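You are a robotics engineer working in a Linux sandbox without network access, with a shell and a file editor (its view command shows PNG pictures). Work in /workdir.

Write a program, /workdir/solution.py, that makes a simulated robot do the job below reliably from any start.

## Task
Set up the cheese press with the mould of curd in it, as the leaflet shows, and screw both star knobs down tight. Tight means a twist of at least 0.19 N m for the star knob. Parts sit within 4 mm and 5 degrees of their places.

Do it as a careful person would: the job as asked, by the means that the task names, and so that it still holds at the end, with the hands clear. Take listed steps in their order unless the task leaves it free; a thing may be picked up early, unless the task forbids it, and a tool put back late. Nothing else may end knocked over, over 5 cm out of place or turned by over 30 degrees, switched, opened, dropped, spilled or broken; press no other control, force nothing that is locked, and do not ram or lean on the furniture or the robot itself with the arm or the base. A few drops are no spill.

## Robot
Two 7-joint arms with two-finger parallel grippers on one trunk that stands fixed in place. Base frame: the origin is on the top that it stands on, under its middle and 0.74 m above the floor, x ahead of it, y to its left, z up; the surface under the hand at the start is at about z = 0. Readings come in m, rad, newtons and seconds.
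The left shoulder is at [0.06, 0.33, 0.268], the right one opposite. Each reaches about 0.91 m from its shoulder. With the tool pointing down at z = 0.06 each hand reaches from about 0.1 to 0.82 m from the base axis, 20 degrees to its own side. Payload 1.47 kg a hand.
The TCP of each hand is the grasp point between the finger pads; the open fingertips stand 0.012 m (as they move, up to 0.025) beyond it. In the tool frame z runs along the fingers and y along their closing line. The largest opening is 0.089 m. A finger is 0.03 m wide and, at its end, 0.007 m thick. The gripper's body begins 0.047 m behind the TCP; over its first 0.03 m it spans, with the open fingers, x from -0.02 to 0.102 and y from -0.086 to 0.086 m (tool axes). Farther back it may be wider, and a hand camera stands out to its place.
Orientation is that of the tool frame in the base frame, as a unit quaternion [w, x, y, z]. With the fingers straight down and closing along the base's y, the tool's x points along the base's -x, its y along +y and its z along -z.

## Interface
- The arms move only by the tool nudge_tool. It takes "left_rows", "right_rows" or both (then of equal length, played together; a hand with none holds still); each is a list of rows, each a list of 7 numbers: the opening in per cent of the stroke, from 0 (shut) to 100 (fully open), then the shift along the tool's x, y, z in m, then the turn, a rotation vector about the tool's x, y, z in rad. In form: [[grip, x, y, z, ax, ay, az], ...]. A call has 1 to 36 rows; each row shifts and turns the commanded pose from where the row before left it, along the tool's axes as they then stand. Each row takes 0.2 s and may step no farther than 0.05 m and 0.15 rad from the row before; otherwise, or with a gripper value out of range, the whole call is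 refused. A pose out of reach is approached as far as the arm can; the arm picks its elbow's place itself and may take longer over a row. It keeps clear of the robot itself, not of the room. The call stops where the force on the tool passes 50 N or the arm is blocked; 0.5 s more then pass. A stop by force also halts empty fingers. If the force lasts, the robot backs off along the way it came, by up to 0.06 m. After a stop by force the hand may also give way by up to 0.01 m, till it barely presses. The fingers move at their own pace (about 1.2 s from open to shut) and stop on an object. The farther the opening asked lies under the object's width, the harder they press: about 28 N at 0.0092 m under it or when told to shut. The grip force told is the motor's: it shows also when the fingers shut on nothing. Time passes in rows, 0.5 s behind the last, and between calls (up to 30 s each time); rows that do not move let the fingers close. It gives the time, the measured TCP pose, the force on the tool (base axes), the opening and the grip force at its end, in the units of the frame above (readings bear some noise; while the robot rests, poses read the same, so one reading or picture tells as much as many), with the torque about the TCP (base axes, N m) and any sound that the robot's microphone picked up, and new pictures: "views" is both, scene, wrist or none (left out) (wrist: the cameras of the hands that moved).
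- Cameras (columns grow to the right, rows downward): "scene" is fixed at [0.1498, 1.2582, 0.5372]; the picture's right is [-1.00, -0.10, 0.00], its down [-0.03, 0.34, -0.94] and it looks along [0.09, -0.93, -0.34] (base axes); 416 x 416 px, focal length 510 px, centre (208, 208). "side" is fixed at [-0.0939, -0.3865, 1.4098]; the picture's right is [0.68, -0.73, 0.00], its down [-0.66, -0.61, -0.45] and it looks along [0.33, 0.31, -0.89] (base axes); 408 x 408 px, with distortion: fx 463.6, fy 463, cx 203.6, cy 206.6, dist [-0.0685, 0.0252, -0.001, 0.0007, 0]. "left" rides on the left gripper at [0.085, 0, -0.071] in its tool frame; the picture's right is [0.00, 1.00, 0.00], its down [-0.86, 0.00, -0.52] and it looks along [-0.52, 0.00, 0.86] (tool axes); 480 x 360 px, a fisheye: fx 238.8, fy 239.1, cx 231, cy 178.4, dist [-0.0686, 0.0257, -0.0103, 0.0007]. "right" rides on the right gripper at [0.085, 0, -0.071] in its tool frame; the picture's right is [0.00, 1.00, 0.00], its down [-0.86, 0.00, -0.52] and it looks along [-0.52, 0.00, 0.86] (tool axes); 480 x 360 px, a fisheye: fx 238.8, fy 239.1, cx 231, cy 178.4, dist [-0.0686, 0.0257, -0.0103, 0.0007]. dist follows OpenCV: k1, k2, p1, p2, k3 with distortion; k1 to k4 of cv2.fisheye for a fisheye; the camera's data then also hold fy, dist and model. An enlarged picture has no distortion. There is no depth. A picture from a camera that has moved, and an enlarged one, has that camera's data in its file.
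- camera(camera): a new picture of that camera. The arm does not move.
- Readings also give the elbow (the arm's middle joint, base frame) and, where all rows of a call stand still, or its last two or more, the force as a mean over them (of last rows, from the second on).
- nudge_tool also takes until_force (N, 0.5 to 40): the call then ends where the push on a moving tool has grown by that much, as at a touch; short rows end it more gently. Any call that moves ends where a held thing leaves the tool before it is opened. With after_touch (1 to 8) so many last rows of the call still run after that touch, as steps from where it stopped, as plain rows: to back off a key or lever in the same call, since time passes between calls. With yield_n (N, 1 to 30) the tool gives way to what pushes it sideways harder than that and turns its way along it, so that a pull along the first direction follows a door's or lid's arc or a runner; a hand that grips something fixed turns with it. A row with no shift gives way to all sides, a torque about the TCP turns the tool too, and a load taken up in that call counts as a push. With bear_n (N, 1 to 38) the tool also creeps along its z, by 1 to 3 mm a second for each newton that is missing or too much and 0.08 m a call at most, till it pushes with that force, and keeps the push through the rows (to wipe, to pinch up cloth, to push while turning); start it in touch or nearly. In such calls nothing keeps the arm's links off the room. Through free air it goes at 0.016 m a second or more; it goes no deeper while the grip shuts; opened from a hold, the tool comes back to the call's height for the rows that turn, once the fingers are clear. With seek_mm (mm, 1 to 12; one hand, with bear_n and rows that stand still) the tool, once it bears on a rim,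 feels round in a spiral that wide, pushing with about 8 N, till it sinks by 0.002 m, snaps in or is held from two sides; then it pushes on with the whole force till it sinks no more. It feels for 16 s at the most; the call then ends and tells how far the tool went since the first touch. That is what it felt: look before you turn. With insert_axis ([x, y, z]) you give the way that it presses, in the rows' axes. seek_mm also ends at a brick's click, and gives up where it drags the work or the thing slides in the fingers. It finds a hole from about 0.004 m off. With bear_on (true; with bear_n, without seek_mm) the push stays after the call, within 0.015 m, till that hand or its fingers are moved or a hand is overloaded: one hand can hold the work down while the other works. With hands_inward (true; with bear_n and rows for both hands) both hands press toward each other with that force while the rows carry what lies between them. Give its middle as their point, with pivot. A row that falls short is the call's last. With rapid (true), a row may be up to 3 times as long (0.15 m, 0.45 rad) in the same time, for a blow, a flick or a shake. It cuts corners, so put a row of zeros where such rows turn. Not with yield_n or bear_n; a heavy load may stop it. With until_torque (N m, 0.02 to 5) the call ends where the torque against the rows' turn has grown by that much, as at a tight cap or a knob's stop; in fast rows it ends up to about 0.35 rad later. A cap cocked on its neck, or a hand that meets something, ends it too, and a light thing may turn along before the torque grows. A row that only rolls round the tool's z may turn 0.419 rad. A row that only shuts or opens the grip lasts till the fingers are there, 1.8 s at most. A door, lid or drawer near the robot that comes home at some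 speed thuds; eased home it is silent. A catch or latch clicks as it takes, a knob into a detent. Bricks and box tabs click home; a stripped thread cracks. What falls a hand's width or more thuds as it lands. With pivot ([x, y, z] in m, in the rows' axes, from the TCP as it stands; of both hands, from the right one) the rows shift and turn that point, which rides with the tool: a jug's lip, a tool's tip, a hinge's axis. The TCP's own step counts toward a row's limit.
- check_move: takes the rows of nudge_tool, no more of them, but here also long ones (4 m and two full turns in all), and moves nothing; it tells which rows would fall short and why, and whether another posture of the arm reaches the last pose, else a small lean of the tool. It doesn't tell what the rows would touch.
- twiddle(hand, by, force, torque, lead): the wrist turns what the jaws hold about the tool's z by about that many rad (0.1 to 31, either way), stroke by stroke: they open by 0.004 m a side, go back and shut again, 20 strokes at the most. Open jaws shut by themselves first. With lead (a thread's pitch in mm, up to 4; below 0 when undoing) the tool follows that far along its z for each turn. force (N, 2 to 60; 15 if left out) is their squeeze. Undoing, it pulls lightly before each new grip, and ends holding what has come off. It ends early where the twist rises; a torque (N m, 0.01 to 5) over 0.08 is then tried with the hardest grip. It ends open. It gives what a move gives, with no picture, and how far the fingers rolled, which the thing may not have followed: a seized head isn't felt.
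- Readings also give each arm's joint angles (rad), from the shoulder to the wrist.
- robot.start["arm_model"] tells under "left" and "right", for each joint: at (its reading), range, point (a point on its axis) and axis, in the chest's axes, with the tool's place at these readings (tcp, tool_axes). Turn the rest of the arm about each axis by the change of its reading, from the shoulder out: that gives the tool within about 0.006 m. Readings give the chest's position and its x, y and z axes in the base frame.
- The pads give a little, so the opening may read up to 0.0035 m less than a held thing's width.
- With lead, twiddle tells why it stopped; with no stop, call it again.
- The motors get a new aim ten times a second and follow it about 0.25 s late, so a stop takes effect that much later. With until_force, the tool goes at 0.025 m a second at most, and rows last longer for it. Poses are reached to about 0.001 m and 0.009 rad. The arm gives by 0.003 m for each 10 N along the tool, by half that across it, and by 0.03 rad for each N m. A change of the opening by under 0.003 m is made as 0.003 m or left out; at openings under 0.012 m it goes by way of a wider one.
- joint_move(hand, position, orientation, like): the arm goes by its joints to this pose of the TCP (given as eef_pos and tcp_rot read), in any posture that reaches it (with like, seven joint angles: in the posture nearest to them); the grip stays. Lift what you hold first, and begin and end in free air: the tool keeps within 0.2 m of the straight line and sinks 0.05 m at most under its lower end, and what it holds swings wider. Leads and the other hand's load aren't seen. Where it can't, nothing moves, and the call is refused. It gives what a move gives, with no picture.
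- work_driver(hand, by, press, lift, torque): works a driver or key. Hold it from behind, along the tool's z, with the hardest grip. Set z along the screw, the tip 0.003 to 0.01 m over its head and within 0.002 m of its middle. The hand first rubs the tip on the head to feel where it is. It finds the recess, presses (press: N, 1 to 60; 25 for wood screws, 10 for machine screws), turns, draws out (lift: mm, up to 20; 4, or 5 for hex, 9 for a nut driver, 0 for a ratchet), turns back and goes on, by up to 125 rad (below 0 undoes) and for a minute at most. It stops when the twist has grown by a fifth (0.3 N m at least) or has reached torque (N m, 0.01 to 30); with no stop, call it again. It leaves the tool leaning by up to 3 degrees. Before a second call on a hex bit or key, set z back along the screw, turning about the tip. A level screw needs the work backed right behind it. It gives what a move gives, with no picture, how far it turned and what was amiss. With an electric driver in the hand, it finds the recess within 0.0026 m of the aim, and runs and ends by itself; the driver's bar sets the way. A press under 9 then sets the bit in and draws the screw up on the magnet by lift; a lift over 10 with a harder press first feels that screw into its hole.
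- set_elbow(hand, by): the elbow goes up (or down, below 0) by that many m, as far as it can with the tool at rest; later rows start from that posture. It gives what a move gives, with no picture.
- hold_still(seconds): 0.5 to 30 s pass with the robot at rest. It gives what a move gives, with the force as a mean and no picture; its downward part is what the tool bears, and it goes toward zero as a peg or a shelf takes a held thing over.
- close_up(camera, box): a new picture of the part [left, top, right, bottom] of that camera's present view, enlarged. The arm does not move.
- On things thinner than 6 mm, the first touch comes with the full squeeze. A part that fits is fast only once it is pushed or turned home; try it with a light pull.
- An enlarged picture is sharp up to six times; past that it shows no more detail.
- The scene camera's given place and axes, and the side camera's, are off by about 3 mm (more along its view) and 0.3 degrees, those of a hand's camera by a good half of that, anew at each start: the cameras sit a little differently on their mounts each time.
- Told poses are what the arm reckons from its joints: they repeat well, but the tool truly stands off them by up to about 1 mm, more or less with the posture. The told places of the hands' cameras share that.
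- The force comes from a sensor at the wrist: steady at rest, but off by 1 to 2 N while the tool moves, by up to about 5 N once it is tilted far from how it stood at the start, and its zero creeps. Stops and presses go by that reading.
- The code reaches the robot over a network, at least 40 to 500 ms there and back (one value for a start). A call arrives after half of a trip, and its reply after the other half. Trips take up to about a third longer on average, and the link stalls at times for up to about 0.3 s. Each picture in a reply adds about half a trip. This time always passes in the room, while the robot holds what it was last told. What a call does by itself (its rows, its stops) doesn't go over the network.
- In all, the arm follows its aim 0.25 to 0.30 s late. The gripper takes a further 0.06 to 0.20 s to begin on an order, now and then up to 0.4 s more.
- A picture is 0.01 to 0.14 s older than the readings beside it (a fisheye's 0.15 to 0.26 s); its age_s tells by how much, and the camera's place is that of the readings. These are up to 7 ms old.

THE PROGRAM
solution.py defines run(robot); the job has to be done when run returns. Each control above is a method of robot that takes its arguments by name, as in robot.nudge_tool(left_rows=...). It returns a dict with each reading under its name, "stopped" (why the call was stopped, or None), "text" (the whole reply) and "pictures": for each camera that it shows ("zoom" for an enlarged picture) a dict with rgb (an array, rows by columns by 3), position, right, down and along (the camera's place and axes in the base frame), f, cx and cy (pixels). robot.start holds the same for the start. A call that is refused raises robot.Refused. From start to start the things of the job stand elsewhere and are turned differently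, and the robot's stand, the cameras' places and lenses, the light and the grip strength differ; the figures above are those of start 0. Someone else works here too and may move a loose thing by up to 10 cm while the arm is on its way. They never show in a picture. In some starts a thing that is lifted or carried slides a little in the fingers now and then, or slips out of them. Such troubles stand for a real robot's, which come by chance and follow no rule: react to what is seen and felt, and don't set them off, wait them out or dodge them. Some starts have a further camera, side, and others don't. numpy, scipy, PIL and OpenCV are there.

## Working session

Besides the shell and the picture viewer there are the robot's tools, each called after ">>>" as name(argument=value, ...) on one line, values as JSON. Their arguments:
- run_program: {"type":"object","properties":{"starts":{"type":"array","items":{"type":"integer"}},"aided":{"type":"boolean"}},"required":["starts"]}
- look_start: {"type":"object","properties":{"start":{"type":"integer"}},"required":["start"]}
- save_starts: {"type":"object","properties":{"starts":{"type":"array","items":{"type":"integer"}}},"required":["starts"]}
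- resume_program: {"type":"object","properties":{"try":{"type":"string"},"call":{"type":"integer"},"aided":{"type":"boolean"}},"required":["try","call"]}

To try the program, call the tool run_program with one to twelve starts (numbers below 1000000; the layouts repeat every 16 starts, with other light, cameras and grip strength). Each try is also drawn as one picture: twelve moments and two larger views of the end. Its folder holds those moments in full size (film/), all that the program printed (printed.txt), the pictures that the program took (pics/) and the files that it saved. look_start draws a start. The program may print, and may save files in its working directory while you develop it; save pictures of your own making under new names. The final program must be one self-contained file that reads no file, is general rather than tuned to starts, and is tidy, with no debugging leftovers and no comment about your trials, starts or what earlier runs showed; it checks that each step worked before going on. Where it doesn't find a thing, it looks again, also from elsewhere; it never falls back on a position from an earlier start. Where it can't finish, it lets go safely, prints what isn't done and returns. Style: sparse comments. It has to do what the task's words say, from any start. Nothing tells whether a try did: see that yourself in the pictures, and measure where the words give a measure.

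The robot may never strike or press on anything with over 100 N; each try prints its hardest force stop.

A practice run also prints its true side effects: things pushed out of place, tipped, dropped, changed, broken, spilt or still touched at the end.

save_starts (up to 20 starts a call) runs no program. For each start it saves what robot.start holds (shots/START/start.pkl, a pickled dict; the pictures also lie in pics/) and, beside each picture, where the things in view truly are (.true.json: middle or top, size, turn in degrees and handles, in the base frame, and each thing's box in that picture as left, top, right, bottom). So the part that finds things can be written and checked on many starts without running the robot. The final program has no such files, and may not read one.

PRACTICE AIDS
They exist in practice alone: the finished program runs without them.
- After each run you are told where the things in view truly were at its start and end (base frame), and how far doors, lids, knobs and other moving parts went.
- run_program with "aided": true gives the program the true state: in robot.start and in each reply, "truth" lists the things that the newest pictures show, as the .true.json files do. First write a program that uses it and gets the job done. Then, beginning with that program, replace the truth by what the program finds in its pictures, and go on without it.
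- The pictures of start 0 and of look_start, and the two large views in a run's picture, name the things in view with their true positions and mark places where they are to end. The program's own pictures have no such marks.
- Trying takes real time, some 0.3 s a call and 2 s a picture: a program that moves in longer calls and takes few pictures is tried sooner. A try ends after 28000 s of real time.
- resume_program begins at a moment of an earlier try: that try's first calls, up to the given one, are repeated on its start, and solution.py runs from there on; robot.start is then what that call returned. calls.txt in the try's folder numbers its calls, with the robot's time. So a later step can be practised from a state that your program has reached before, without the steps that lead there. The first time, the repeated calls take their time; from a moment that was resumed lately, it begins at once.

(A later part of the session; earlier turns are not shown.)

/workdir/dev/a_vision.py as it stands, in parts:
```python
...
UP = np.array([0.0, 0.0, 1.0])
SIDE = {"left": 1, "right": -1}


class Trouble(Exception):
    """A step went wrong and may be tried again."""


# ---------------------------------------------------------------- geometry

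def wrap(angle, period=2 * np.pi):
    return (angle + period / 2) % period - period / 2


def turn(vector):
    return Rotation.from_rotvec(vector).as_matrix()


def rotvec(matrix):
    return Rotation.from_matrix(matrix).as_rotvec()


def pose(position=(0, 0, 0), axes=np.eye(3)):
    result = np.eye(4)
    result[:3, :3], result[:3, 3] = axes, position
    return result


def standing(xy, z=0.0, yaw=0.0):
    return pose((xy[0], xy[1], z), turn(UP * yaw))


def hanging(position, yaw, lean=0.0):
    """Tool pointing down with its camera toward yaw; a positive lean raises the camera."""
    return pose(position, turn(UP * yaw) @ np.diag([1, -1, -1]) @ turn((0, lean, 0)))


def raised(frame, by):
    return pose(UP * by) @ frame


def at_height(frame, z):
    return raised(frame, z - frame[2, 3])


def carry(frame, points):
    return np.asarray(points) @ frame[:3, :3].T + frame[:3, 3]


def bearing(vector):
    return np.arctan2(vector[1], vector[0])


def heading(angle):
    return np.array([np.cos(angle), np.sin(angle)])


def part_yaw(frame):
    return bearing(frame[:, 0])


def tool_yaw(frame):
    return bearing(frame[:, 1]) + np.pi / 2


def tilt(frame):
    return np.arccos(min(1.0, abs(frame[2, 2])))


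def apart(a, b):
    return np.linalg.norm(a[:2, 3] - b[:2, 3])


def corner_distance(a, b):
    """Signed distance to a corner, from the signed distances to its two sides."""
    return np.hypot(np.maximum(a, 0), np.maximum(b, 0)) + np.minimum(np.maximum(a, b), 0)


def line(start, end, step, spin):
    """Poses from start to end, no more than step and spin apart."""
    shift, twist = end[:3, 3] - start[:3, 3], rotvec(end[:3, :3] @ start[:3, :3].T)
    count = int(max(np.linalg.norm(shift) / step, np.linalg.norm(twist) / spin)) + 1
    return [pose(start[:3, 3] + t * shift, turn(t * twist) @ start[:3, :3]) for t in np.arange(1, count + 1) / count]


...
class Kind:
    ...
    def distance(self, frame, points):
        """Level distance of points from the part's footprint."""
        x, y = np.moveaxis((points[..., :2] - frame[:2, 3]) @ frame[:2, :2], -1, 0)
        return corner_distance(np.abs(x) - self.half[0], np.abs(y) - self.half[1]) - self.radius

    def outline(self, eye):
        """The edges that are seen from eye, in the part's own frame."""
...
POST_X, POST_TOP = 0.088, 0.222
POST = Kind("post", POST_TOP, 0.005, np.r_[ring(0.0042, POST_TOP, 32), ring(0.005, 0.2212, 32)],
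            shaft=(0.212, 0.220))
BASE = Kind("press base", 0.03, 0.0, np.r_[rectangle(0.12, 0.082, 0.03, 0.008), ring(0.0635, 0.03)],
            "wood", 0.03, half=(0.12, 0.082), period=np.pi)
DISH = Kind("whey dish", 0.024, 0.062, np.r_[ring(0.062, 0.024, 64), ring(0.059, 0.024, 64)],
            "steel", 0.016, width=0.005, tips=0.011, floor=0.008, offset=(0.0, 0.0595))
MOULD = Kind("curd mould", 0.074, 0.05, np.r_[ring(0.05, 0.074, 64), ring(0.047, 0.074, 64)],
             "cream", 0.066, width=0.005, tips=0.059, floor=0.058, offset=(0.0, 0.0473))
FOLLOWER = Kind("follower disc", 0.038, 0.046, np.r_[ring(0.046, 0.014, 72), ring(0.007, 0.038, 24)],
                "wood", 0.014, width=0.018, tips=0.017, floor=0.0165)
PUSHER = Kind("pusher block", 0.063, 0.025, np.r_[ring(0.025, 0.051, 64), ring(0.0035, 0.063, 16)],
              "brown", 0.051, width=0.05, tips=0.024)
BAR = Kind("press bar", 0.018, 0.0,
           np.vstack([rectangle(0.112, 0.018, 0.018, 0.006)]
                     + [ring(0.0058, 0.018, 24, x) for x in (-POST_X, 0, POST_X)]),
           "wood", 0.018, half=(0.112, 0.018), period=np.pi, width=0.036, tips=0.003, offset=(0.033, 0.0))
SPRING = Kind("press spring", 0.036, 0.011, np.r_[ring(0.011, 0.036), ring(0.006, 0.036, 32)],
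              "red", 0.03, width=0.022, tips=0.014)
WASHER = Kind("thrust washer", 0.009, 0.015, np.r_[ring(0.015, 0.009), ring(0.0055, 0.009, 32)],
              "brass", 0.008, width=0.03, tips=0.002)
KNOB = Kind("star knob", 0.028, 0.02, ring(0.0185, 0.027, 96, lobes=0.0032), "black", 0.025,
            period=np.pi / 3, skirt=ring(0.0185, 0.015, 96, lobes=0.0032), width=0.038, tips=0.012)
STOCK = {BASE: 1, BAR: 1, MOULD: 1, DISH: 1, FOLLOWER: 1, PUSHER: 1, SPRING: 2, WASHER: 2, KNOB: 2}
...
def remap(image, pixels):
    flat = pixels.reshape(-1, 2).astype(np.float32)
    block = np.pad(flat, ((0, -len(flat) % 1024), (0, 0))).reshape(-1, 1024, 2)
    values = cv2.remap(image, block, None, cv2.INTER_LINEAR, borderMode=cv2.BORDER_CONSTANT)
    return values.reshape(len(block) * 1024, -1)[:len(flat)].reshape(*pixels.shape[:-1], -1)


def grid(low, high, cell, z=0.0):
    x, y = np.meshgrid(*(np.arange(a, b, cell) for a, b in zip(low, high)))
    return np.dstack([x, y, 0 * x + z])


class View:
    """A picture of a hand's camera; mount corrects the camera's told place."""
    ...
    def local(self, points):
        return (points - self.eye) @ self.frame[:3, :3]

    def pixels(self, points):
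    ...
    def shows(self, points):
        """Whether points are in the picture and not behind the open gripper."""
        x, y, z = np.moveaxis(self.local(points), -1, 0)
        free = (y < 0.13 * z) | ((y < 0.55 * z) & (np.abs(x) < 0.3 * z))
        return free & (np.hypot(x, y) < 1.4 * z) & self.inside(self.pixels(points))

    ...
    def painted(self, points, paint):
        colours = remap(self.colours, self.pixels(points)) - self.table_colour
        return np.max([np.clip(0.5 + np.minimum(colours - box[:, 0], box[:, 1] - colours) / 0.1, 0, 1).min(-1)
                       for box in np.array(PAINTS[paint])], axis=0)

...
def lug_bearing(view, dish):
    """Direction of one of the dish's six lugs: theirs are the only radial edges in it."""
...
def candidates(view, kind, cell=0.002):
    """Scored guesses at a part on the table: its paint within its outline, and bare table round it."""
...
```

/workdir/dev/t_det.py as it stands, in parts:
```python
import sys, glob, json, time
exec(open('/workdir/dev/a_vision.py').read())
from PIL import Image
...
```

```bash
cd /workdir && cat > dev/b_robot.py <<'E'


# ---------------------------------------------------------------- the room

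@dataclass(eq=False)
class Part:
    kind: Kind
    pose: np.ndarray
    placed: bool = False


def distance_to(mask, cell):
    """Signed distance to the cells of a mask."""
    inside, outside = (cv2.distanceTransform(m.astype(np.uint8), cv2.DIST_L2, 5) for m in (mask, ~mask))
    return np.clip((outside - inside) * cell, -1, 1)


class Room:
    """What stands in a hand's way. A wall is assumed wherever the table ends."""

    LOW, CELL, LEAFLET_TOP = (-0.6, -1.1), 0.005, 0.27

    def __init__(self):
        self.points = grid(self.LOW, (1.2, 1.1), self.CELL)
        self.bare = np.zeros(self.points.shape[:2], bool)
        self.parts = []
        self.to_wall = self.to_leaflet = None

    def near(self, xy, radius):
        return np.linalg.norm(self.points[..., :2] - xy, axis=2) < radius

    def note(self, view):
        table = view.shows(self.points) & (view.painted(self.points, "table") > 0.5)
        self.bare |= cv2.morphologyEx(table.astype(np.uint8), cv2.MORPH_OPEN, np.ones((3, 3))) > 0
        for part in self.parts:
            self.bare |= part.kind.distance(part.pose, self.points) < 0.03
        _, labels, sizes, _ = cv2.connectedComponentsWithStats(self.bare.astype(np.uint8))
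        top = np.argwhere(labels == 1 + sizes[1:, cv2.CC_STAT_AREA].argmax())[:, ::-1]
        hull = cv2.fillConvexPoly(np.zeros(self.bare.shape, np.uint8), cv2.convexHull(top.astype(np.int32)), 1) > 0
        home = self.near(SHOULDERS["left"], 0.3) | self.near(SHOULDERS["right"], 0.3) | self.near((0, 0), 0.3)
        covered = cv2.morphologyEx((hull & ~self.bare & ~home).astype(np.uint8), cv2.MORPH_OPEN, np.ones((15, 15)))
        self.to_wall, self.to_leaflet = distance_to(~hull & ~home, self.CELL), distance_to(covered > 0, self.CELL)

    def read(self, field, points):
        return remap(field, (points[..., :2] - self.LOW) / self.CELL)[..., 0]

    def gaps(self, balls, ignore=()):
        """Least gaps of balls (x, y, z, radius) to the wall, to the leaflet and to each part."""
        solids = [(self.read(self.to_wall, balls), 9), (self.read(self.to_leaflet, balls), self.LEAFLET_TOP)]
        solids += [(part.kind.distance(part.pose, balls), part.pose[2, 3] + part.kind.height)
                   for part in self.parts if part not in ignore]
        return np.array([(corner_distance(level, balls[:, 2] - top) - balls[:, 3]).min() for level, top in solids])

    def crowding(self, balls, ignore=()):
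        gaps = self.gaps(balls, ignore)
        return 5 * (np.clip(1 - gaps / 0.025, 0, 3) ** 2).sum() + 50 * (np.delete(gaps, 1) < 0).sum()

    def vacant(self, xy, radius):
        """Whether a disc of the table is clear of the robot's feet and of all known parts."""
        return (all(np.linalg.norm(xy - foot) > radius + size for foot, size in FEET)
                and all(part.kind.distance(part.pose, xy) > radius for part in self.parts))


# ---------------------------------------------------------------- the hands

def fingertip(opening):
    """How far the fingertips stand beyond the TCP."""
    return np.sqrt(0.055 ** 2 - (opening / 2 - 0.009) ** 2) - 0.03


def gripper_balls(opening):
    tip, y = fingertip(opening), opening / 2
    half = [(x, y + 0.004, tip - 0.005, 0.005) for x in (-0.01, 0, 0.01)]
    half += [(x, y + 0.007, tip - 0.022, 0.009) for x in (-0.007, 0.007)]
    half += [(0, y + 0.014, tip - 0.045, 0.016), (0, y + 0.027, -0.06, 0.018),
             (0, 0.02, -0.082, 0.035), (-0.03, 0.018, -0.105, 0.026)]
    middle = [(0.09, 0, -0.08, 0.02), (0.055, 0, -0.11, 0.018)] + [(0, 0, z, 0.045) for z in (-0.14, -0.19, -WRIST)]
    return np.vstack([half, np.array(half) * (1, -1, 1, 1), middle])


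def part_balls(kind):
    radius = kind.radius or kind.half[1]
    size = min(radius, 0.012)
    return np.array([(x + (radius - size) * np.cos(a), (radius - size) * np.sin(a), size, size)
                     for x in np.unique(np.linspace(-1, 1, 9) * (kind.half[0] - kind.half[1]))
                     for a in np.arange(8) * np.pi / 4])


class Hand:
    """One arm. aim is the commanded pose, which the rows of a call start from."""

    def __init__(self, robot, name, room):
        self.robot, self.name, self.room = robot, name, room
        self.shoulder = SHOULDERS[name]
        self.readings = dict(robot.start)
        self.aim, self.opening = self.tcp, STROKE
        self.mount, self.calibrated = np.eye(4), False
        self.lens = robot.start["pictures"][name]
        self.camera = np.linalg.inv(self.tcp) @ View(self.lens, self.mount).told
        self.load = self.held = None   # the kind of part in the fingers, and its pose in the tool frame

    def call(self, control, **arguments):
        self.readings.update(getattr(self.robot, control)(**arguments))
        return self.readings

    def read(self, key):
        return self.readings[f"{self.name}_{key}"]

    @property
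    def tcp(self):
        return pose(self.read("eef_pos"), Rotation.from_quat(np.roll(self.read("tcp_rot"), -1)).as_matrix())

    def radius(self, frame):
        return np.linalg.norm(frame[:2, 3] - self.shoulder)

    def azimuth(self, frame):
        return bearing(frame[:2, 3] - self.shoulder)

    def roll(self, frame):
        """Angle of the camera from the direction away from the shoulder."""
        return wrap(tool_yaw(frame) - self.azimuth(frame))

    def station(self, radius, azimuth, z, roll=0.0):
        return hanging((*self.shoulder + radius * heading(azimuth), z), azimuth + roll)

    def spare(self, frame):
        """How far a pose lies within the arm's reach; below 0 if out of it."""
        wrist = frame @ pose((0, 0, -WRIST))
        stretch = np.hypot(self.radius(wrist) - 0.076, wrist[2, 3] - 0.268)
        return min(0.635 - stretch, 5 * (self.radius(wrist) - 0.185), ROLL_LIMIT - abs(self.roll(frame)))

    def balls(self, poses, opening=None):
        """Gripper, load and forearm at these poses, as balls."""
        shape = gripper_balls(self.opening if opening is None else opening)
        if self.load:
            load = part_balls(self.load)
            shape = np.r_[shape, np.c_[carry(self.held, load[:, :3]), load[:, 3]]]
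        balls = []
        for frame in poses:
            wrist, back = carry(frame, (0, 0, -WRIST)), np.r_[-heading(self.azimuth(frame)), 0]
            balls += [np.c_[carry(frame, shape[:, :3]), shape[:, 3]],
                      [(*wrist + 0.076 * back, 0.05), (*wrist + 0.15 * back + 0.03 * UP, 0.045)]]
        return np.vstack(balls)

    # -- moving

    def rows(self, poses):
        steps = [np.linalg.inv(a) @ b for a, b in zip([self.aim, *poses], poses)]
        return {f"{self.name}_rows": [[100 * self.opening / STROKE, *s[:3, 3].tolist(), *rotvec(s[:3, :3]).tolist()]
                                      for s in steps]}

    def reaches(self, poses):
        picks = np.unique(np.linspace(0, len(poses) - 1, 30).round().astype(int))
        try:
            return "every row" in self.robot.check_move(**self.rows([poses[i] for i in picks]))["text"]
        except self.robot.Refused:
            return False

    def play(self, poses, **options):
        """Run through poses; returns why the hand stopped short, or None."""
        for first in range(0, len(poses), 36):
            part = poses[first:first + 36]
            stopped = self.call("nudge_tool", views="none", **self.rows(part), **options)["stopped"]
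            tcp = self.tcp
            if stopped:
                path = [p for a, b in zip([self.aim, *part], part) for p in line(a, b, 0.0005, 0.01)]
                self.aim = min(path, key=lambda p: np.linalg.norm((p - tcp)[:3] * (0.1, 0.1, 0.1, 1)))
            else:
                self.aim = part[-1]
            if np.linalg.norm((tcp - self.aim)[:3] * (0.1, 0.1, 0.1, 1)) > 0.006:
                self.aim = tcp
                stopped = stopped or "it fell short"
            if stopped:
                return stopped
        return None

    def follow(self, poses, **options):
        stopped = self.play(poses, **options)
        if stopped:
            raise Trouble(f"the {self.name} hand stopped: {stopped}")

    def go(self, goal, step=0.02):
        self.follow(line(self.aim, goal, step, 0.1) + [goal])

    def arc(self, start, end):
        """Poses that swing round the shoulder, so that the wrist stays within its range."""
        ends = np.array([(self.radius(f), self.azimuth(f), f[2, 3], self.roll(f)) for f in (start, end)])
        leans = np.array([rotvec(self.station(*e)[:3, :3].T @ f[:3, :3]) for e, f in zip(ends, (start, end))])
        r, a, z, roll = ends[1] - ends[0]
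        count = 1 + int(max(np.linalg.norm((r, z, a * ends[:, 0].max())) / 0.035,
                            (abs(a + roll) + np.linalg.norm(leans[1] - leans[0])) / 0.14))
        return [self.station(*(1 - t, t) @ ends) @ pose(axes=turn((1 - t, t) @ leans))
                for t in np.arange(1, count + 1) / count]

    def route(self, goal):
        """The lowest clear way to goal: out along the fingers, round the shoulder, and in along them."""
        best = None
        for tucked in (False, True):
            for z in (0.16, 0.22, 0.28, 0.31, 0.34, 0.37, 0.4):
                out, back = (f @ pose((0, 0, min(0, (z - f[2, 3]) / f[2, 2]))) for f in (self.aim, goal))
                stops = [out, back]
                if tucked:
                    roll = np.copysign(np.pi / 2, self.roll(out) + self.roll(back))
                    stops[1:1] = [self.station(TUCKED, self.azimuth(f), max(z, 0.3), roll) for f in stops]
                swing = [out] + [p for a, b in zip(stops, stops[1:]) for p in self.arc(a, b)]
                gap = self.room.gaps(self.balls(swing)).min()
                poses = line(self.aim, out, 0.03, 0.1) + swing[1:] + line(back, goal, 0.03, 0.1) + [goal]
                if gap > 0.02 and self.reaches(poses):
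                    return poses
                if 0.0 < gap <= 0.02 and (best is None or gap > best[0]):
                    best = gap, poses
        return best[1] if best and self.reaches(best[1]) else None

    def travel(self, goal):
        poses = self.route(goal)
        if poses is None:
            raise Trouble(f"the {self.name} hand finds no clear way")
        self.follow(poses)

    def unwind(self, goal):
        """Go by the joints to a pose in free air, in the plain elbow-up posture."""
        side = SIDE[self.name]
        like = [-side * self.azimuth(goal), -0.5, 0, 1.9, 0, 1.4, side * self.roll(goal)]
        self.call("joint_move", hand=self.name, position=goal[:3, 3].tolist(), like=[float(q) for q in like],
                  orientation=np.roll(Rotation.from_matrix(goal[:3, :3]).as_quat(), 1).tolist())
        self.aim = self.tcp

    def park(self):
        azimuth = SIDE[self.name] * 1.3
        if abs(self.azimuth(self.aim) - azimuth) > 0.05 or self.radius(self.aim) > TUCKED + 0.01:
            self.load, self.opening = None, 0.03
            self.travel(self.station(TUCKED, azimuth, 0.34, np.copysign(np.pi / 2, self.roll(self.aim))))
            self.unwind(self.aim)

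    def settle(self, goal):
        """Come to goal from a small turn away: the arm leaves very small steps out."""
        for sign in (1, -1, 1, -1):
            away = goal @ pose((0, 0, -0.003), turn(sign * np.array((0.012, 0.012, 0.025))))
            self.follow(line(self.aim, away, 0.02, 0.1) + [goal, goal])
            if np.linalg.norm(rotvec(goal[:3, :3].T @ self.tcp[:3, :3])) < 0.005:
                return

    def feel(self, goal, step, force=4.0):
        """Move toward goal until something is touched; returns whether it was."""
        stopped = self.play(line(self.aim, goal, step, 0.05), until_force=force)
        if self.load:
            self.check_load()
        return bool(stopped)

    # -- gripping

    def fingers(self, opening):
        self.opening = float(np.clip(opening, 0, STROKE))
        self.play([self.aim] * 3)

    def check_load(self):
        width, wanted = self.read("grip_width"), self.load.width
        if not max(0.0008, wanted - 0.005) < width < wanted + 0.003 or self.read("grasp_force") < 5:
            raise Trouble(f"the {self.load.name} is not properly in the fingers")

    # -- looking

    def picture(self):
        return View(self.call("camera", camera=self.name)["pictures"][self.name], self.mount)

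    def close_up(self, centre, radius):
        wide = View(self.lens, self.mount, self.tcp @ self.camera)
        corners = wide.pixels(centre + radius * np.r_[np.eye(3), -np.eye(3)])
        size = np.array(wide.rgb.shape[1::-1])
        side = int(np.clip(1.15 * np.ptp(corners, axis=0).max(), 80, size[1]))
        corner = np.clip((corners.min(0) + corners.max(0) - side) / 2, 0, size - side).astype(int).tolist()
        reply = self.call("close_up", camera=self.name, box=[*corner, corner[0] + side, corner[1] + side])
        return View(reply["pictures"]["zoom"], self.mount)

    def sight(self, kind, guess, span, spin=0.1):
        """Measure an upright part near guess; returns its pose, the fit's share and the view."""
        view = self.close_up(carry(guess, UP * kind.height), kind.extent + span)
        spin = min(spin, kind.period / 2)
        return (*match(view, kind, guess, (span, span, 0, 0, 0, spin)), view)
E
cat > dev/c_task.py <<'E'


# ---------------------------------------------------------------- the job

@dataclass(eq=False)
class Seat:
    """A part's place: on top of the step named by on, its foot rise above that one's foot."""
    kind: Kind
    on: "Seat"
    rise: float
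    post: int = None       # the post that it goes over, if on just one
    part: Part = None

    @property
    def z(self):
        return self.on.part.pose[2, 3] + self.rise


def grasp_pose(part, yaw, lean, side):
    """Tool pose that takes a standing part; the lowest corner of a leaning pad stays off the table."""
    kind, slope = part.kind, abs(np.sin(lean))
    corner = max(kind.floor, kind.tips - PAD * slope)
    edge = min(PAD, (kind.tips + 0.002 - corner) / (slope + 1e-9))
    crossing = hanging(part.pose[:3, 3] + UP * (corner + edge * slope), yaw) @ pose((kind.offset[0], side * kind.offset[1], 0))
    return crossing @ pose(axes=turn((0, lean, 0))) @ pose((np.sign(lean) * (PAD - edge), 0, -fingertip(kind.width)))


def grasp_yaws(part):
    if part.kind is BAR:
        return part_yaw(part.pose) + np.array([0, np.pi])
    if part.kind in (KNOB, DISH):
        return part_yaw(part.pose) + np.arange(6) * np.pi / 3
    return np.arange(24) * np.pi / 12


def wide(kind):
    """Opening with which a part is approached."""
    return kind.width + (0.012 if kind is DISH else 0.018)


def backed(frame, by):
    return frame @ pose((0, 0, -by))


def hover(grasp):
    """The pose on the way to a grasp at which the fingers are still above all loose parts."""
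    return backed(grasp, max(0.05, (0.12 - grasp[2, 3]) / -grasp[2, 2]))


class Job:
    def __init__(self, robot):
        self.robot, self.room = robot, Room()
        self.hands = [Hand(robot, name, self.room) for name in SIDE]
        self.ground = Seat(BASE, None, 0.0)
        self.posts = []
        dish = Seat(DISH, self.ground, 0.026)
        mould = Seat(MOULD, dish, 0.003)
        follower = Seat(FOLLOWER, mould, 0.054)
        pusher = Seat(PUSHER, follower, 0.014)
        bar = Seat(BAR, pusher, 0.051)
        springs = [Seat(SPRING, bar, BAR.height, post) for post in (0, 1)]
        washers = [Seat(WASHER, spring, SPRING.height, spring.post) for spring in springs]
        self.knobs = [Seat(KNOB, washer, WASHER.height, washer.post) for washer in washers]
        self.seats = [dish, mould, follower, pusher, bar, *springs, *washers, *self.knobs]

    def use(self, hand):
        for other in self.hands:
            if other is not hand:
                other.park()
        return hand

    # -- finding things

    def missing(self):
        return [kind for kind, count in STOCK.items() if sum(p.kind is kind for p in self.room.parts) < count]

    def scan(self, hand, least=0.5):
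        """Look for the missing parts from where the hand is."""
        view, guesses = hand.picture(), []
        for score, kind, guess in [c for kind in self.missing() for c in candidates(view, kind)]:
            if score > least and np.linalg.norm(guess[:2, 3] - view.eye[:2]) < 0.4 and self.room.vacant(guess[:2, 3], 0):
                guess, share = match(view, kind, guess, (0.02, 0.02, 0, 0, 0, min(0.1, kind.period)))
                guesses.append((score * share, kind, guess))
        for merit, kind, guess in sorted(guesses, key=lambda g: -g[0]):
            if merit > 0.6 * least and kind in self.missing() and self.room.vacant(guess[:2, 3], 0.008):
                found, share, close = hand.sight(kind, guess, 0.012, np.pi / 6 if kind is KNOB else 0.05)
                if share > 0.65 and close.shows(carry(found, UP * kind.height)):
                    if kind is DISH:
                        found = standing(found[:2, 3], 0, lug_bearing(close, found))
                    self.room.parts.append(Part(kind, found))
                    if kind is BASE:
                        self.set_base(self.room.parts[-1], found)
        self.room.note(view)

    def set_base(self, base, found):
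        """Take a new pose of the base, and with it of the posts and of all that is on it."""
        if not self.posts:
            self.ground.part, base.placed = base, True
            self.posts = [Part(POST, base.pose @ pose((x, 0, 0)), True) for x in (-POST_X, POST_X)]
            self.room.parts += self.posts
        change = found @ np.linalg.inv(base.pose)
        for part in self.room.parts:
            if part.placed:
                part.pose = change @ part.pose

    def survey(self, hands, stations, least=0.5, thorough=False):
        for hand in hands:
            for radius, azimuth in stations:
                if not thorough and not self.missing():
                    return
                self.use(hand).opening = STROKE
                poses = hand.route(hand.station(radius, SIDE[hand.name] * azimuth, 0.34))
                if poses:
                    hand.follow(poses)
                    self.scan(hand, least)

    def search(self, first):
        hands = sorted(self.hands, key=lambda hand: hand is not first)
        self.survey(hands, STATIONS)
        self.survey(hands, MORE_STATIONS, 0.35)
        if self.missing():
            raise Trouble("not found: " + ", ".join(kind.name for kind in self.missing()))

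    def prepare(self):
        for hand in self.hands:
            self.room.note(View(hand.lens, hand.mount))
            hand.go(at_height(hand.aim, max(0.38, hand.aim[2, 3])), 0.04)
        for hand in self.hands:
            hand.unwind(hand.station(TUCKED, hand.azimuth(hand.aim), 0.38))
            self.room.note(hand.picture())
        self.survey(self.hands[::-1], STATIONS, thorough=True)

    def locate(self, hand, part, span=0.006):
        """Measure a part of the press afresh."""
        found, share, view = hand.sight(part.kind, part.pose, span, 0.03)
        if share < 0.5:
            raise Trouble(f"the {part.kind.name} is not seen in its place")
        part.pose = found
        return view

    def calibrate(self, hand):
        """Find how the camera sits on the hand, from several views of a post's end."""
        post = min(self.posts, key=lambda p: hand.radius(p.pose))
        self.use(hand).opening = 0.03
        rays, eyes = [], []
        for roll, back, height in CALIBRATION_VIEWS:
            goal = hanging(carry(post.pose, UP * (POST_TOP + height)), hand.azimuth(post.pose) + roll) @ pose((-back, 0, 0))
            poses = hand.route(goal) if hand.spare(goal) > 0 else None
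            if poses:
                hand.follow(poses + [goal])
                found, share, view = hand.sight(POST, post.pose, 0.01)
                if share > 0.45:
                    post.pose = found
                    rays.append(view.local(carry(found, UP * POST_TOP)))
                    eyes.append(view.told)
        if len(rays) < 4:
            raise Trouble("the post is not seen from enough sides")

        def misses(x):
            mount, top = pose(x[:3], turn(x[3:6])), (*x[6:], POST_TOP)
            seen = np.array([carry(np.linalg.inv(eye @ mount), top) for eye in eyes])
            off = seen[:, :2] - np.array(rays)[:, :2] * (seen[:, 2] / np.array(rays)[:, 2])[:, None]
            return np.r_[off.ravel() / 0.00015, x[:3] / 0.003, x[3:6] / 0.006]

        x = least_squares(misses, np.r_[np.zeros(6), post.pose[:2, 3]], loss="soft_l1", x_scale=0.001).x
        hand.mount, hand.calibrated = pose(x[:3], turn(x[3:6])), True

    # -- taking

    def grasps(self, hand, part):
        """Ways for a hand to take a part, as (cost, yaw, lean, side), the best first."""
        ways = []
        for lean in np.radians((0, -10, -20, -30, -38)):
            for yaw in grasp_yaws(part):
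                for side in (1, -1) if part.kind.offset[1] else (1,):
                    grasp = grasp_pose(part, yaw, lean, side)
                    spare = min(hand.spare(grasp), hand.spare(hover(grasp)))
                    if spare > 0:
                        balls = hand.balls([backed(grasp, d) for d in (0, 0.03, 0.06, 0.12)], wide(part.kind) + 0.004)
                        cost = (self.room.crowding(balls, [part]) + 100 * (balls[:, 2] < balls[:, 3] - 0.001).any()
                                + 10 * (lean < 0) - 8 * lean + 30 * max(0, 0.06 - spare) + 0.1 * abs(hand.roll(grasp)))
                        ways.append((cost, yaw, lean, side))
        return sorted(way for way in ways if way[0] < 50)

    def take(self, hand, part, ways):
        """Pick a part up; returns the lean of the grasp."""
        kind = part.kind
        self.use(hand).opening = wide(kind)
        for _, yaw, lean, side in ways[:12]:
            grasp = grasp_pose(part, yaw, lean, side)
            poses = hand.route(hover(grasp))
            if poses and hand.reaches(poses + [grasp]):
                break
        else:
            raise Trouble(f"the {kind.name} is out of reach")
        hand.follow(poses)

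        before = part.pose
        found, share, view = hand.sight(kind, before, 0.012, np.pi / 6 if kind is KNOB else 0.06)
        if share < 0.6:
            self.room.parts.remove(part)
            raise Trouble(f"the {kind.name} has moved")
        part.pose = standing(found[:2, 3], 0, lug_bearing(view, found)) if kind is DISH else found
        yaw = min(grasp_yaws(part), key=lambda y: abs(wrap(y - yaw)))
        grasp = grasp_pose(part, yaw, lean, side)
        near = backed(grasp, kind.height - kind.tips + 0.008)
        hand.settle(near)
        if hand.feel(grasp, 0.004):
            raise Trouble(f"the fingers meet something at the {kind.name}")

        hand.fingers(0 if kind.width < 0.012 else kind.width - 0.012)
        hand.load, hand.held = kind, np.linalg.inv(hand.tcp) @ part.pose
        self.room.parts.remove(part)
        hand.check_load()
        hand.go(raised(hand.aim, 0.012), 0.003)
        hand.go(hover(hand.aim), 0.01)
        hand.check_load()
        return lean

    def let_go(self, hand, clear):
        """Open a little, and draw the fingers off along themselves."""
        kind = hand.load
        hand.fingers(kind.width + 0.008)
        hand.load = None
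        hand.go(backed(hand.aim, clear), 0.008)

    def set_down(self, hand, taker):
        """Stand the held part on a free spot from which taker can lift it with the tool upright."""
        kind, start = hand.load, hand.aim @ hand.held
        spots = []
        for xy in grid((0.15, -0.6), (0.6, 0.6), 0.03)[..., :2].reshape(-1, 2):
            spot = standing(xy)
            if 0.26 < taker.radius(spot) < 0.52 and self.room.vacant(xy, kind.extent + 0.035):
                spot = standing(xy, 0, part_yaw(start) + hand.azimuth(spot) - hand.azimuth(start))
                goal = spot @ np.linalg.inv(hand.held)
                if min(hand.spare(goal), hand.spare(hover(goal))) > 0.04:
                    spots.append((self.room.crowding(hand.balls([goal, hover(goal)])) + 3 * apart(spot, start), spot))
        for _, spot in sorted(spots, key=lambda s: s[0])[:10]:
            goal = spot @ np.linalg.inv(hand.held)
            poses = hand.route(hover(goal))
            if poses and hand.reaches(poses + [goal]):
                break
        else:
            raise Trouble(f"there is no room to set the {kind.name} down")
        hand.follow(poses)
        self.inspect(hand)
        goal = spot @ np.linalg.inv(hand.held)
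        hand.settle(raised(goal, 0.008))
        hand.feel(raised(goal, -0.004), 0.001, 3.0)
        self.let_go(hand, 0.06)
        self.room.parts.append(Part(kind, spot))

    def fetch(self, seat):
        """Returns a hand that holds the seat's part upright and can bring it there."""
        place = at_height(self.posts[seat.post].pose if seat.post is not None else self.ground.part.pose, 0.3)
        able = [hand for hand in self.hands if hand.radius(place) < 0.6]
        for _ in range(3):
            if seat.kind in self.missing():
                self.search(able[0])
            plans = [(ways[0][0] + 12 * (hand not in able) + 3 * hand.radius(place), hand, part, ways)
                     for part in self.room.parts if part.kind is seat.kind and not part.placed
                     for hand in self.hands for ways in [self.grasps(hand, part)] if ways]
            if not plans:
                raise Trouble(f"there is no way to take the {seat.kind.name}")
            _, hand, part, ways = min(plans, key=lambda plan: plan[0])
            if not hand.calibrated:
                self.calibrate(hand)
            if self.take(hand, part, ways) == 0 and hand in able:
                return hand
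            self.set_down(hand, hand if hand in able else able[0])
        raise Trouble(f"the {seat.kind.name} cannot be taken upright")

    # -- placing

    def inspect(self, hand):
        """Measure how the part lies in the fingers: it may have slid or swung between the pads."""
        hand.check_load()
        kind, guess = hand.load, hand.tcp @ hand.held
        view = hand.close_up(carry(guess, UP * kind.height), kind.extent + 0.006)
        tool = view.told @ np.linalg.inv(hand.camera)
        spin = 0.04 if kind.period else 0
        found, share = match(view, kind, tool @ hand.held, (0.005, 0.002, 0.004, 0.03, 0.1, spin), tool[:3, :3])
        if share < 0.35:
            raise Trouble(f"the {kind.name} is not seen in the fingers")
        hand.held = np.linalg.inv(tool) @ found

    def mouth(self, seat):
        """Height at which the part's foot first meets the press."""
        below = seat.on.part
        return POST_TOP if seat.post is not None or seat.kind is BAR else below.pose[2, 3] + below.kind.height

    def approach(self, hand, seat):
        """Choose the held part's turn, look at its place from there, and return its pose in place."""
        kind, base = seat.kind, self.ground.part.pose
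        cues = self.posts if kind is BAR else [seat.on.part if seat.post is None else self.posts[seat.post]]
        turned = wrap(part_yaw(hand.aim @ hand.held) - tool_yaw(hand.aim))
        yaws = part_yaw(base) + (np.array([0, np.pi]) if any(kind.offset) else np.arange(24) * np.pi / 12)

        def target(yaw):
            return standing(np.mean([cue.pose[:2, 3] for cue in cues], axis=0), seat.z, yaw + turned)

        def vantage(cue, yaw):
            hang = hand.aim[2, 3] - (hand.aim @ hand.held)[2, 3]
            aside = (-0.06, 0.055, 0) if kind is BAR else (-0.06 if cue.kind is POST else -0.085, 0, 0)
            return hanging((*cue.pose[:2, 3], POST_TOP + 0.028 + hang), yaw) @ pose(aside)

        def cost(yaw):
            goal = target(yaw) @ np.linalg.inv(hand.held)
            looks = [vantage(cue, yaw) for cue in cues]
            spare = min(hand.spare(p) for p in [goal, at_height(goal, looks[0][2, 3]), *looks])
            stack = [p for p in self.room.parts if p.placed and (p.kind is not POST or p in cues)]
            crowding = self.room.crowding(hand.balls([goal, raised(goal, 0.04), raised(goal, 0.08), *looks]), stack)
            start = ROLL_LIMIT - 0.2 if kind is KNOB else 0
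            return crowding + 100 * (spare < 0) + 30 * max(0, 0.06 - spare) + 0.3 * abs(hand.roll(goal) - start)

        yaw = min(yaws, key=cost)
        for cue in cues:
            hand.travel(vantage(cue, yaw))
            self.locate(hand, cue)
        self.inspect(hand)
        place = target(yaw)
        if kind is BAR:
            across = bearing(cues[1].pose[:, 3] - cues[0].pose[:, 3])
            place = standing(place[:2, 3], seat.z, part_yaw(place) + wrap(across - part_yaw(place), np.pi))
        return place

    def insert(self, hand, seat, place):
        """Lower the held part into its place, trying beside it where it lands on a rim."""
        mouth, to_tool = self.mouth(seat), np.linalg.inv(hand.held)

        def foot():
            return (hand.tcp @ hand.held)[2, 3]

        hand.go(at_height(place @ to_tool, hand.aim[2, 3]))
        for shift in SHIFTS:
            aim = pose((*shift, 0)) @ place
            hand.settle(at_height(aim, mouth + 0.003) @ to_tool)
            stages = [(mouth - 0.005, 0.001), (seat.z + 0.006, 0.004), (seat.z - 0.006, 0.001)]
            for z, step in stages:
                if z < foot() - 0.001 and hand.feel(at_height(aim, z) @ to_tool, step):
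                    break
            if foot() < seat.z + 0.003:
                return at_height(aim, foot())
        raise Trouble(f"the {seat.kind.name} does not go into its place")

    def fit(self, seat):
        hand = self.fetch(seat)
        place = self.approach(hand, seat)
        if seat.kind is KNOB:
            return self.thread(hand, seat, place)
        part = Part(seat.kind, self.insert(hand, seat, place), True)
        self.let_go(hand, 0.07)
        self.room.parts.append(part)
        seat.part = part
        self.locate(hand, part)

    def thread(self, hand, seat, place):
        raise Trouble("not written")

    def recover(self):
        raise Trouble("not written")

    def run(self):
        self.prepare()
        self.search(self.hands[0])
        for seat in self.seats:
            self.fit(seat)


def run(robot):
    Job(robot).run()
E
python - <<'E'
s=open('/workdir/dev/a_vision.py').read()
s=s.replace('''SIDE = {"left": 1, "right": -1}
''','''SIDE = {"left": 1, "right": -1}
SHOULDERS = {name: np.array([0.06, 0.33 * side]) for name, side in SIDE.items()}
FEET = [(np.zeros(2), 0.055)] + [(xy, 0.063) for xy in SHOULDERS.values()]
STROKE, PAD, WRIST = 0.089, 0.015, 0.247   # full opening, half a pad's width, wrist behind the TCP
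ROLL_LIMIT = 2.7
TUCKED = 0.21                              # distance of a drawn-in hand from its shoulder

# Places to look from, as distance from the shoulder and azimuth (outward is positive).
STATIONS = [(0.23, -1.2), (0.42, -0.7), (0.4, -0.1), (0.24, 0.2)]
MORE_STATIONS = [(0.23, -1.6), (0.36, -1.1), (0.25, -0.6), (0.52, -0.7), (0.5, -0.3), (0.45, 0.3), (0.25, 0.9)]
# Roll of the wrist, and the TCP's distance behind and above the post's end.
CALIBRATION_VIEWS = [(-1.9, 0.075, 0.06), (-1.9, 0.0, 0.06), (0.0, 0.0, 0.06), (0.0, 0.075, 0.06),
                     (0.0, 0.04, 0.13), (1.9, 0.075, 0.06), (1.9, 0.0, 0.06)]
SHIFTS = [(0, 0), (0, 0)] + [(r * np.cos(a), r * np.sin(a)) for r, n in ((0.0011, 4), (0.002, 6))
                             for a in np.arange(n) * 2 * np.pi / n]
''')
open('/workdir/dev/a_vision.py','w').write(s)
E
cat > dev/z_debug.py <<'E'


# ================= DEV ONLY
import pickle, time, traceback, functools
np.set_printoptions(precision=4, suppress=True, linewidth=200)
_n = [0]; _T = [0.0]; _calls = [0]; _quiet = [0]
def log(*a): print(f"[{_calls[0]} {_T[0]:.0f}s]", *a)
def _p(f): return np.r_[f[:3, 3] * 1000, np.degrees(part_yaw(f)), np.degrees(tilt(f))].round(2)
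_match = match
def match(view, kind, guess, spans, axes=np.eye(3)):
    f, s = _match(view, kind, guess, spans, axes)
    if view.picture.get("model") != "fisheye":
        _n[0] += 1
        img = np.ascontiguousarray(view.picture["rgb"]).copy()
        o = kind.outline(carry(np.linalg.inv(f), view.eye))
        for u in view.pixels(carry(f, o[:, :3])):
            if np.abs(u).max() < 2000: cv2.circle(img, (int(u[0] * 16), int(u[1] * 16)), 12, (0, 255, 0), -1, cv2.LINE_AA, 4)
        cv2.putText(img, f"{_n[0]} c{_calls[0]} {kind.name} {s:.2f}", (4, 20), 0, 0.6, (255, 255, 0), 2)
        cv2.imwrite(f"ov_{_n[0]:03d}.jpg", img[..., ::-1])
        _M.append(dict(n=_n[0], call=_calls[0], kind=kind.name, guess=guess, spans=spans, axes=axes, told=view.told, frame=view.frame, found=f, share=s))
        log("match", _n[0], kind.name, f"{s:.2f}", _p(f), "d", ((f - guess)[:3, 3] * 1000).round(2))
    return f, s
_M = []
class _Spy:
    def __init__(s, r): s._r = r; s.start = r.start; s.Refused = r.Refused
    def __getattr__(s, k):
        def f(**a):
            _calls[0] += 1
            r = getattr(s._r, k)(**a)
            _T[0] = r.get("t", _T[0])
            if r.get("stopped"): log("STOP", k, r["stopped"])
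            if k == "check_move" and "every row" not in r["text"]: log("check:", r["text"][:260])
            if k in ("twiddle",) or "sound" in r.get("text", "") or "heard" in r.get("text", ""): log("TEXT", r["text"][:700].replace("\n", " | "))
            return r
        return f
def _trace(cls, name, after):
    g = getattr(cls, name)
    @functools.wraps(g)
    def f(self, *a, **k):
        r = g(self, *a, **k); after(self, r, *a, **k); return r
    setattr(cls, name, f)
def _err(h): return f"err {((h.tcp - h.aim)[:3, 3] * 1000).round(1)} rot {(rotvec(h.tcp[:3, :3] @ h.aim[:3, :3].T) * 1000).round(0)} F {np.array(h.read('wrist_force'))} w {h.read('grip_width')} gf {h.read('grasp_force')}"
_trace(Hand, "settle", lambda h, r, g: log("settle", _err(h)))
_trace(Hand, "feel", lambda h, r, *a: log("feel", r, "foot", _p(h.tcp @ h.held) if h.load else _p(h.tcp), _err(h)))
_trace(Hand, "fingers", lambda h, r, o: log("fingers", round(o, 4), _err(h)))
_trace(Hand, "unwind", lambda h, r, g: log("unwind", h.name, np.array(h.read("joint angles"))))
_trace(Job, "scan", lambda j, r, h, *a: log("scan", h.name, _p(h.tcp), "missing", [k.name for k in j.missing()]))
_trace(Job, "calibrate", lambda j, r, h: log("mount", h.name, h.mount[:3, 3] * 1000, rotvec(h.mount[:3, :3]) * 1000))
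_trace(Job, "take", lambda j, r, h, p, w: log("TOOK", h.name, p.kind.name, "lean", round(np.degrees(r)), "cost", round(w[0][0], 1), "held", h.held[:3, 3] * 1000, "q", np.array(h.read("joint angles"))))
_trace(Job, "inspect", lambda j, r, h: log("held", h.held[:3, 3] * 1000, "axis", h.held[:3, 2], _err(h)))
_trace(Job, "fit", lambda j, r, s: log("=== FITTED", s.kind.name, _p(s.part.pose), "rel base", (np.linalg.inv(j.ground.part.pose) @ s.part.pose)[:3, 3] * 1000))
_init = Trouble.__init__
def _ti(self, *a): log("TROUBLE", *a); _init(self, *a)
Trouble.__init__ = _ti
def run(robot):
    job = Job(_Spy(robot))
    try: job.run()
    except Exception: traceback.print_exc(file=__import__("sys").stdout)
    pickle.dump(_M, open("matches.pkl", "wb"))
    r = job.room
    if r.to_wall is not None:
        img = np.dstack([(r.to_leaflet < 0) * 255, r.bare * 160, (r.to_wall < 0) * 255]).astype(np.uint8)
        cv2.imwrite("room.png", img.transpose(1, 0, 2)[::-1, ::-1])
    log("end")
E
cat > build.sh <<'E'
#!/bin/sh
cd /workdir
cat dev/a_vision.py dev/b_robot.py dev/c_task.py > clean.py
if [ "$1" = clean ]; then cp clean.py solution.py; else cat clean.py dev/z_debug.py $1 > solution.py; fi
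python -m py_compile solution.py && wc -l clean.py
E
chmod +x build.sh; ./build.sh
```

```text
1045 clean.py
```

>>> run_program(starts=[0])

```text
start 0: the program ran to its end; ended at 180 s after 121 calls; force stops 0; side effects: w whey dish is still touched; picture: runs/011_start0/film.png
truly, at the start (base frame, m): press base middle [0.381, 0.02, 0.111], turned -93.0 degrees; whey dish middle [0.41, 0.295, 0.012], turned 30.0 degrees; curd mould middle [0.452, -0.183, 0.037], turned -92.0 degrees; follower disc middle [0.223, 0.22, 0.019], turned -11.0 degrees; pusher block middle [0.556, -0.249, 0.032], turned 94.0 degrees; press bar middle [0.117, 0.038, 0.009], turned -98.0 degrees; press spring middle [0.186, 0.38, 0.018], turned 56.0 degrees; thrust washer middle [0.224, -0.162, 0.005], turned -85.0 degrees; press spring middle [0.219, 0.318, 0.018], turned -154.0 degrees; thrust washer middle [0.413, -0.415, 0.005], turned -168.0 degrees; star knob middle [0.311, -0.338, 0.014], turned 67.0 degrees; star knob middle [0.567, -0.003, 0.014], turned -82.0 degrees; leaflet middle [0.655, 0.265, 0.133], turned -85.0 degrees
truly, at the end (base frame, m): press base middle [0.381, 0.02, 0.111], turned -93.0 degrees; whey dish middle [0.38, 0.019, 0.042], turned -33.0 degrees; curd mould middle [0.452, -0.183, 0.037], turned -92.0 degrees; follower disc middle [0.223, 0.22, 0.019], turned -11.0 degrees; pusher block middle [0.556, -0.249, 0.032], turned 94.0 degrees; press bar middle [0.117, 0.038, 0.009], turned -98.0 degrees; press spring middle [0.186, 0.38, 0.018], turned 56.0 degrees; thrust washer middle [0.224, -0.162, 0.005], turned -85.0 degrees; press spring middle [0.219, 0.318, 0.018], turned -154.0 degrees; thrust washer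 middle [0.413, -0.415, 0.005], turned -168.0 degrees; star knob middle [0.311, -0.338, 0.014], turned 67.0 degrees; star knob middle [0.567, -0.003, 0.014], turned -82.0 degrees; leaflet middle [0.655, 0.265, 0.133], turned -85.0 degrees
64s] feel True foot [379.4   22.69  31.06 -93.23   0.34] err [-0.9 -1.3 -0.1] rot [ 0. -6. -6.] F [ 0.5 -1.   1. ] w 0.0041 gf 26.2
[113 167s] settle err [ 0.8 -0.2  1.8] rot [ 1. -0. -1.] F [2.9 0.8 3.5] w 0.0041 gf 26.2
[114 169s] STOP nudge_tool stopped in row 6 (left hand): the force on the tool changed by as much as was asked; the commanded pose now lies on the row's line, as far along as the tool got
[114 169s] feel True foot [379.26  23.94  31.95 -92.74   0.5 ] err [ 0.9 -0.7 -0.2] rot [ 5. -7.  2.] F [ 3.3 -1.  -1.7] w 0.0041 gf 25.4
[115 170s] settle err [ 1.5 -0.4  2. ] rot [-4. -2.  2.] F [3.3 1.1 4.2] w 0.0041 gf 26.0
[116 172s] STOP nudge_tool stopped in row 4 (left hand): the force on the tool changed by as much as was asked; the commanded pose now lies on the row's line, as far along as the tool got
[116 172s] feel True foot [378.96  22.91  32.7  -92.58   0.23] err [1.8 0.2 0.1] rot [-4. -2.  5.] F [ 5.5 -1.  -3. ] w 0.0041 gf 25.8
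[117 173s] settle err [-0.6 -0.7  2.5] rot [ 3.  2. -1.] F [ 1.1 -0.4  3.1] w 0.0041 gf 26.1
[118 174s] STOP nudge_tool stopped in row 3 (left hand): the force on the tool changed by as much as was asked; the commanded pose now lies on the row's line, as far along as the tool got
[118 174s] feel True foot [377.16  20.49  35.27 -92.9    0.36] err [-0.8 -0.5  3. ] rot [ 5.  4. -1.] F [-0.1  0.2  1.1] w 0.0041 gf 25.9
[120 177s] settle err [-1.1 -0.7  3.1] rot [ 1.  3. -3.] F [-0.3  0.2 -1.5] w 0.0041 gf 25.8
[121 180s] STOP nudge_tool stopped in row 9 (left hand): the force on the tool changed by as much as was asked; the commanded pose now lies on the row's line, as far along as the tool got
[121 180s] feel True foot [379.3   20.17  29.55 -93.06   0.15] err [-0.7 -0.5 -0.2] rot [ 1.  3. -3.] F [-0.2 -0.2 -1.6] w 0.0041 gf 26.2
[121 180s] TROUBLE the whey dish does not go into its place
Traceback (most recent call last):
  File "solution.py", line 1102, in run
    try: job.run()
         ~~~~~~~^^
  File "solution.py", line 1041, in run
    self.fit(seat)
    ~~~~~~~~^^^^^^
  File "solution.py", line 1085, in f
    r = g(self, *a, **k); after(self, r, *a, **k); return r
  File "solution.py", line 1025, in fit
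    part = Part(seat.kind, self.insert(hand, seat, place), True)
                           ~~~~~~~~~~~^^^^^^^^^^^^^^^^^^^
  File "solution.py", line 1018, in insert
    raise Trouble(f"the {seat.kind.name} does not go into its place")
<run_path>.Trouble: the whey dish does not go into its place
[121 180s] end
```

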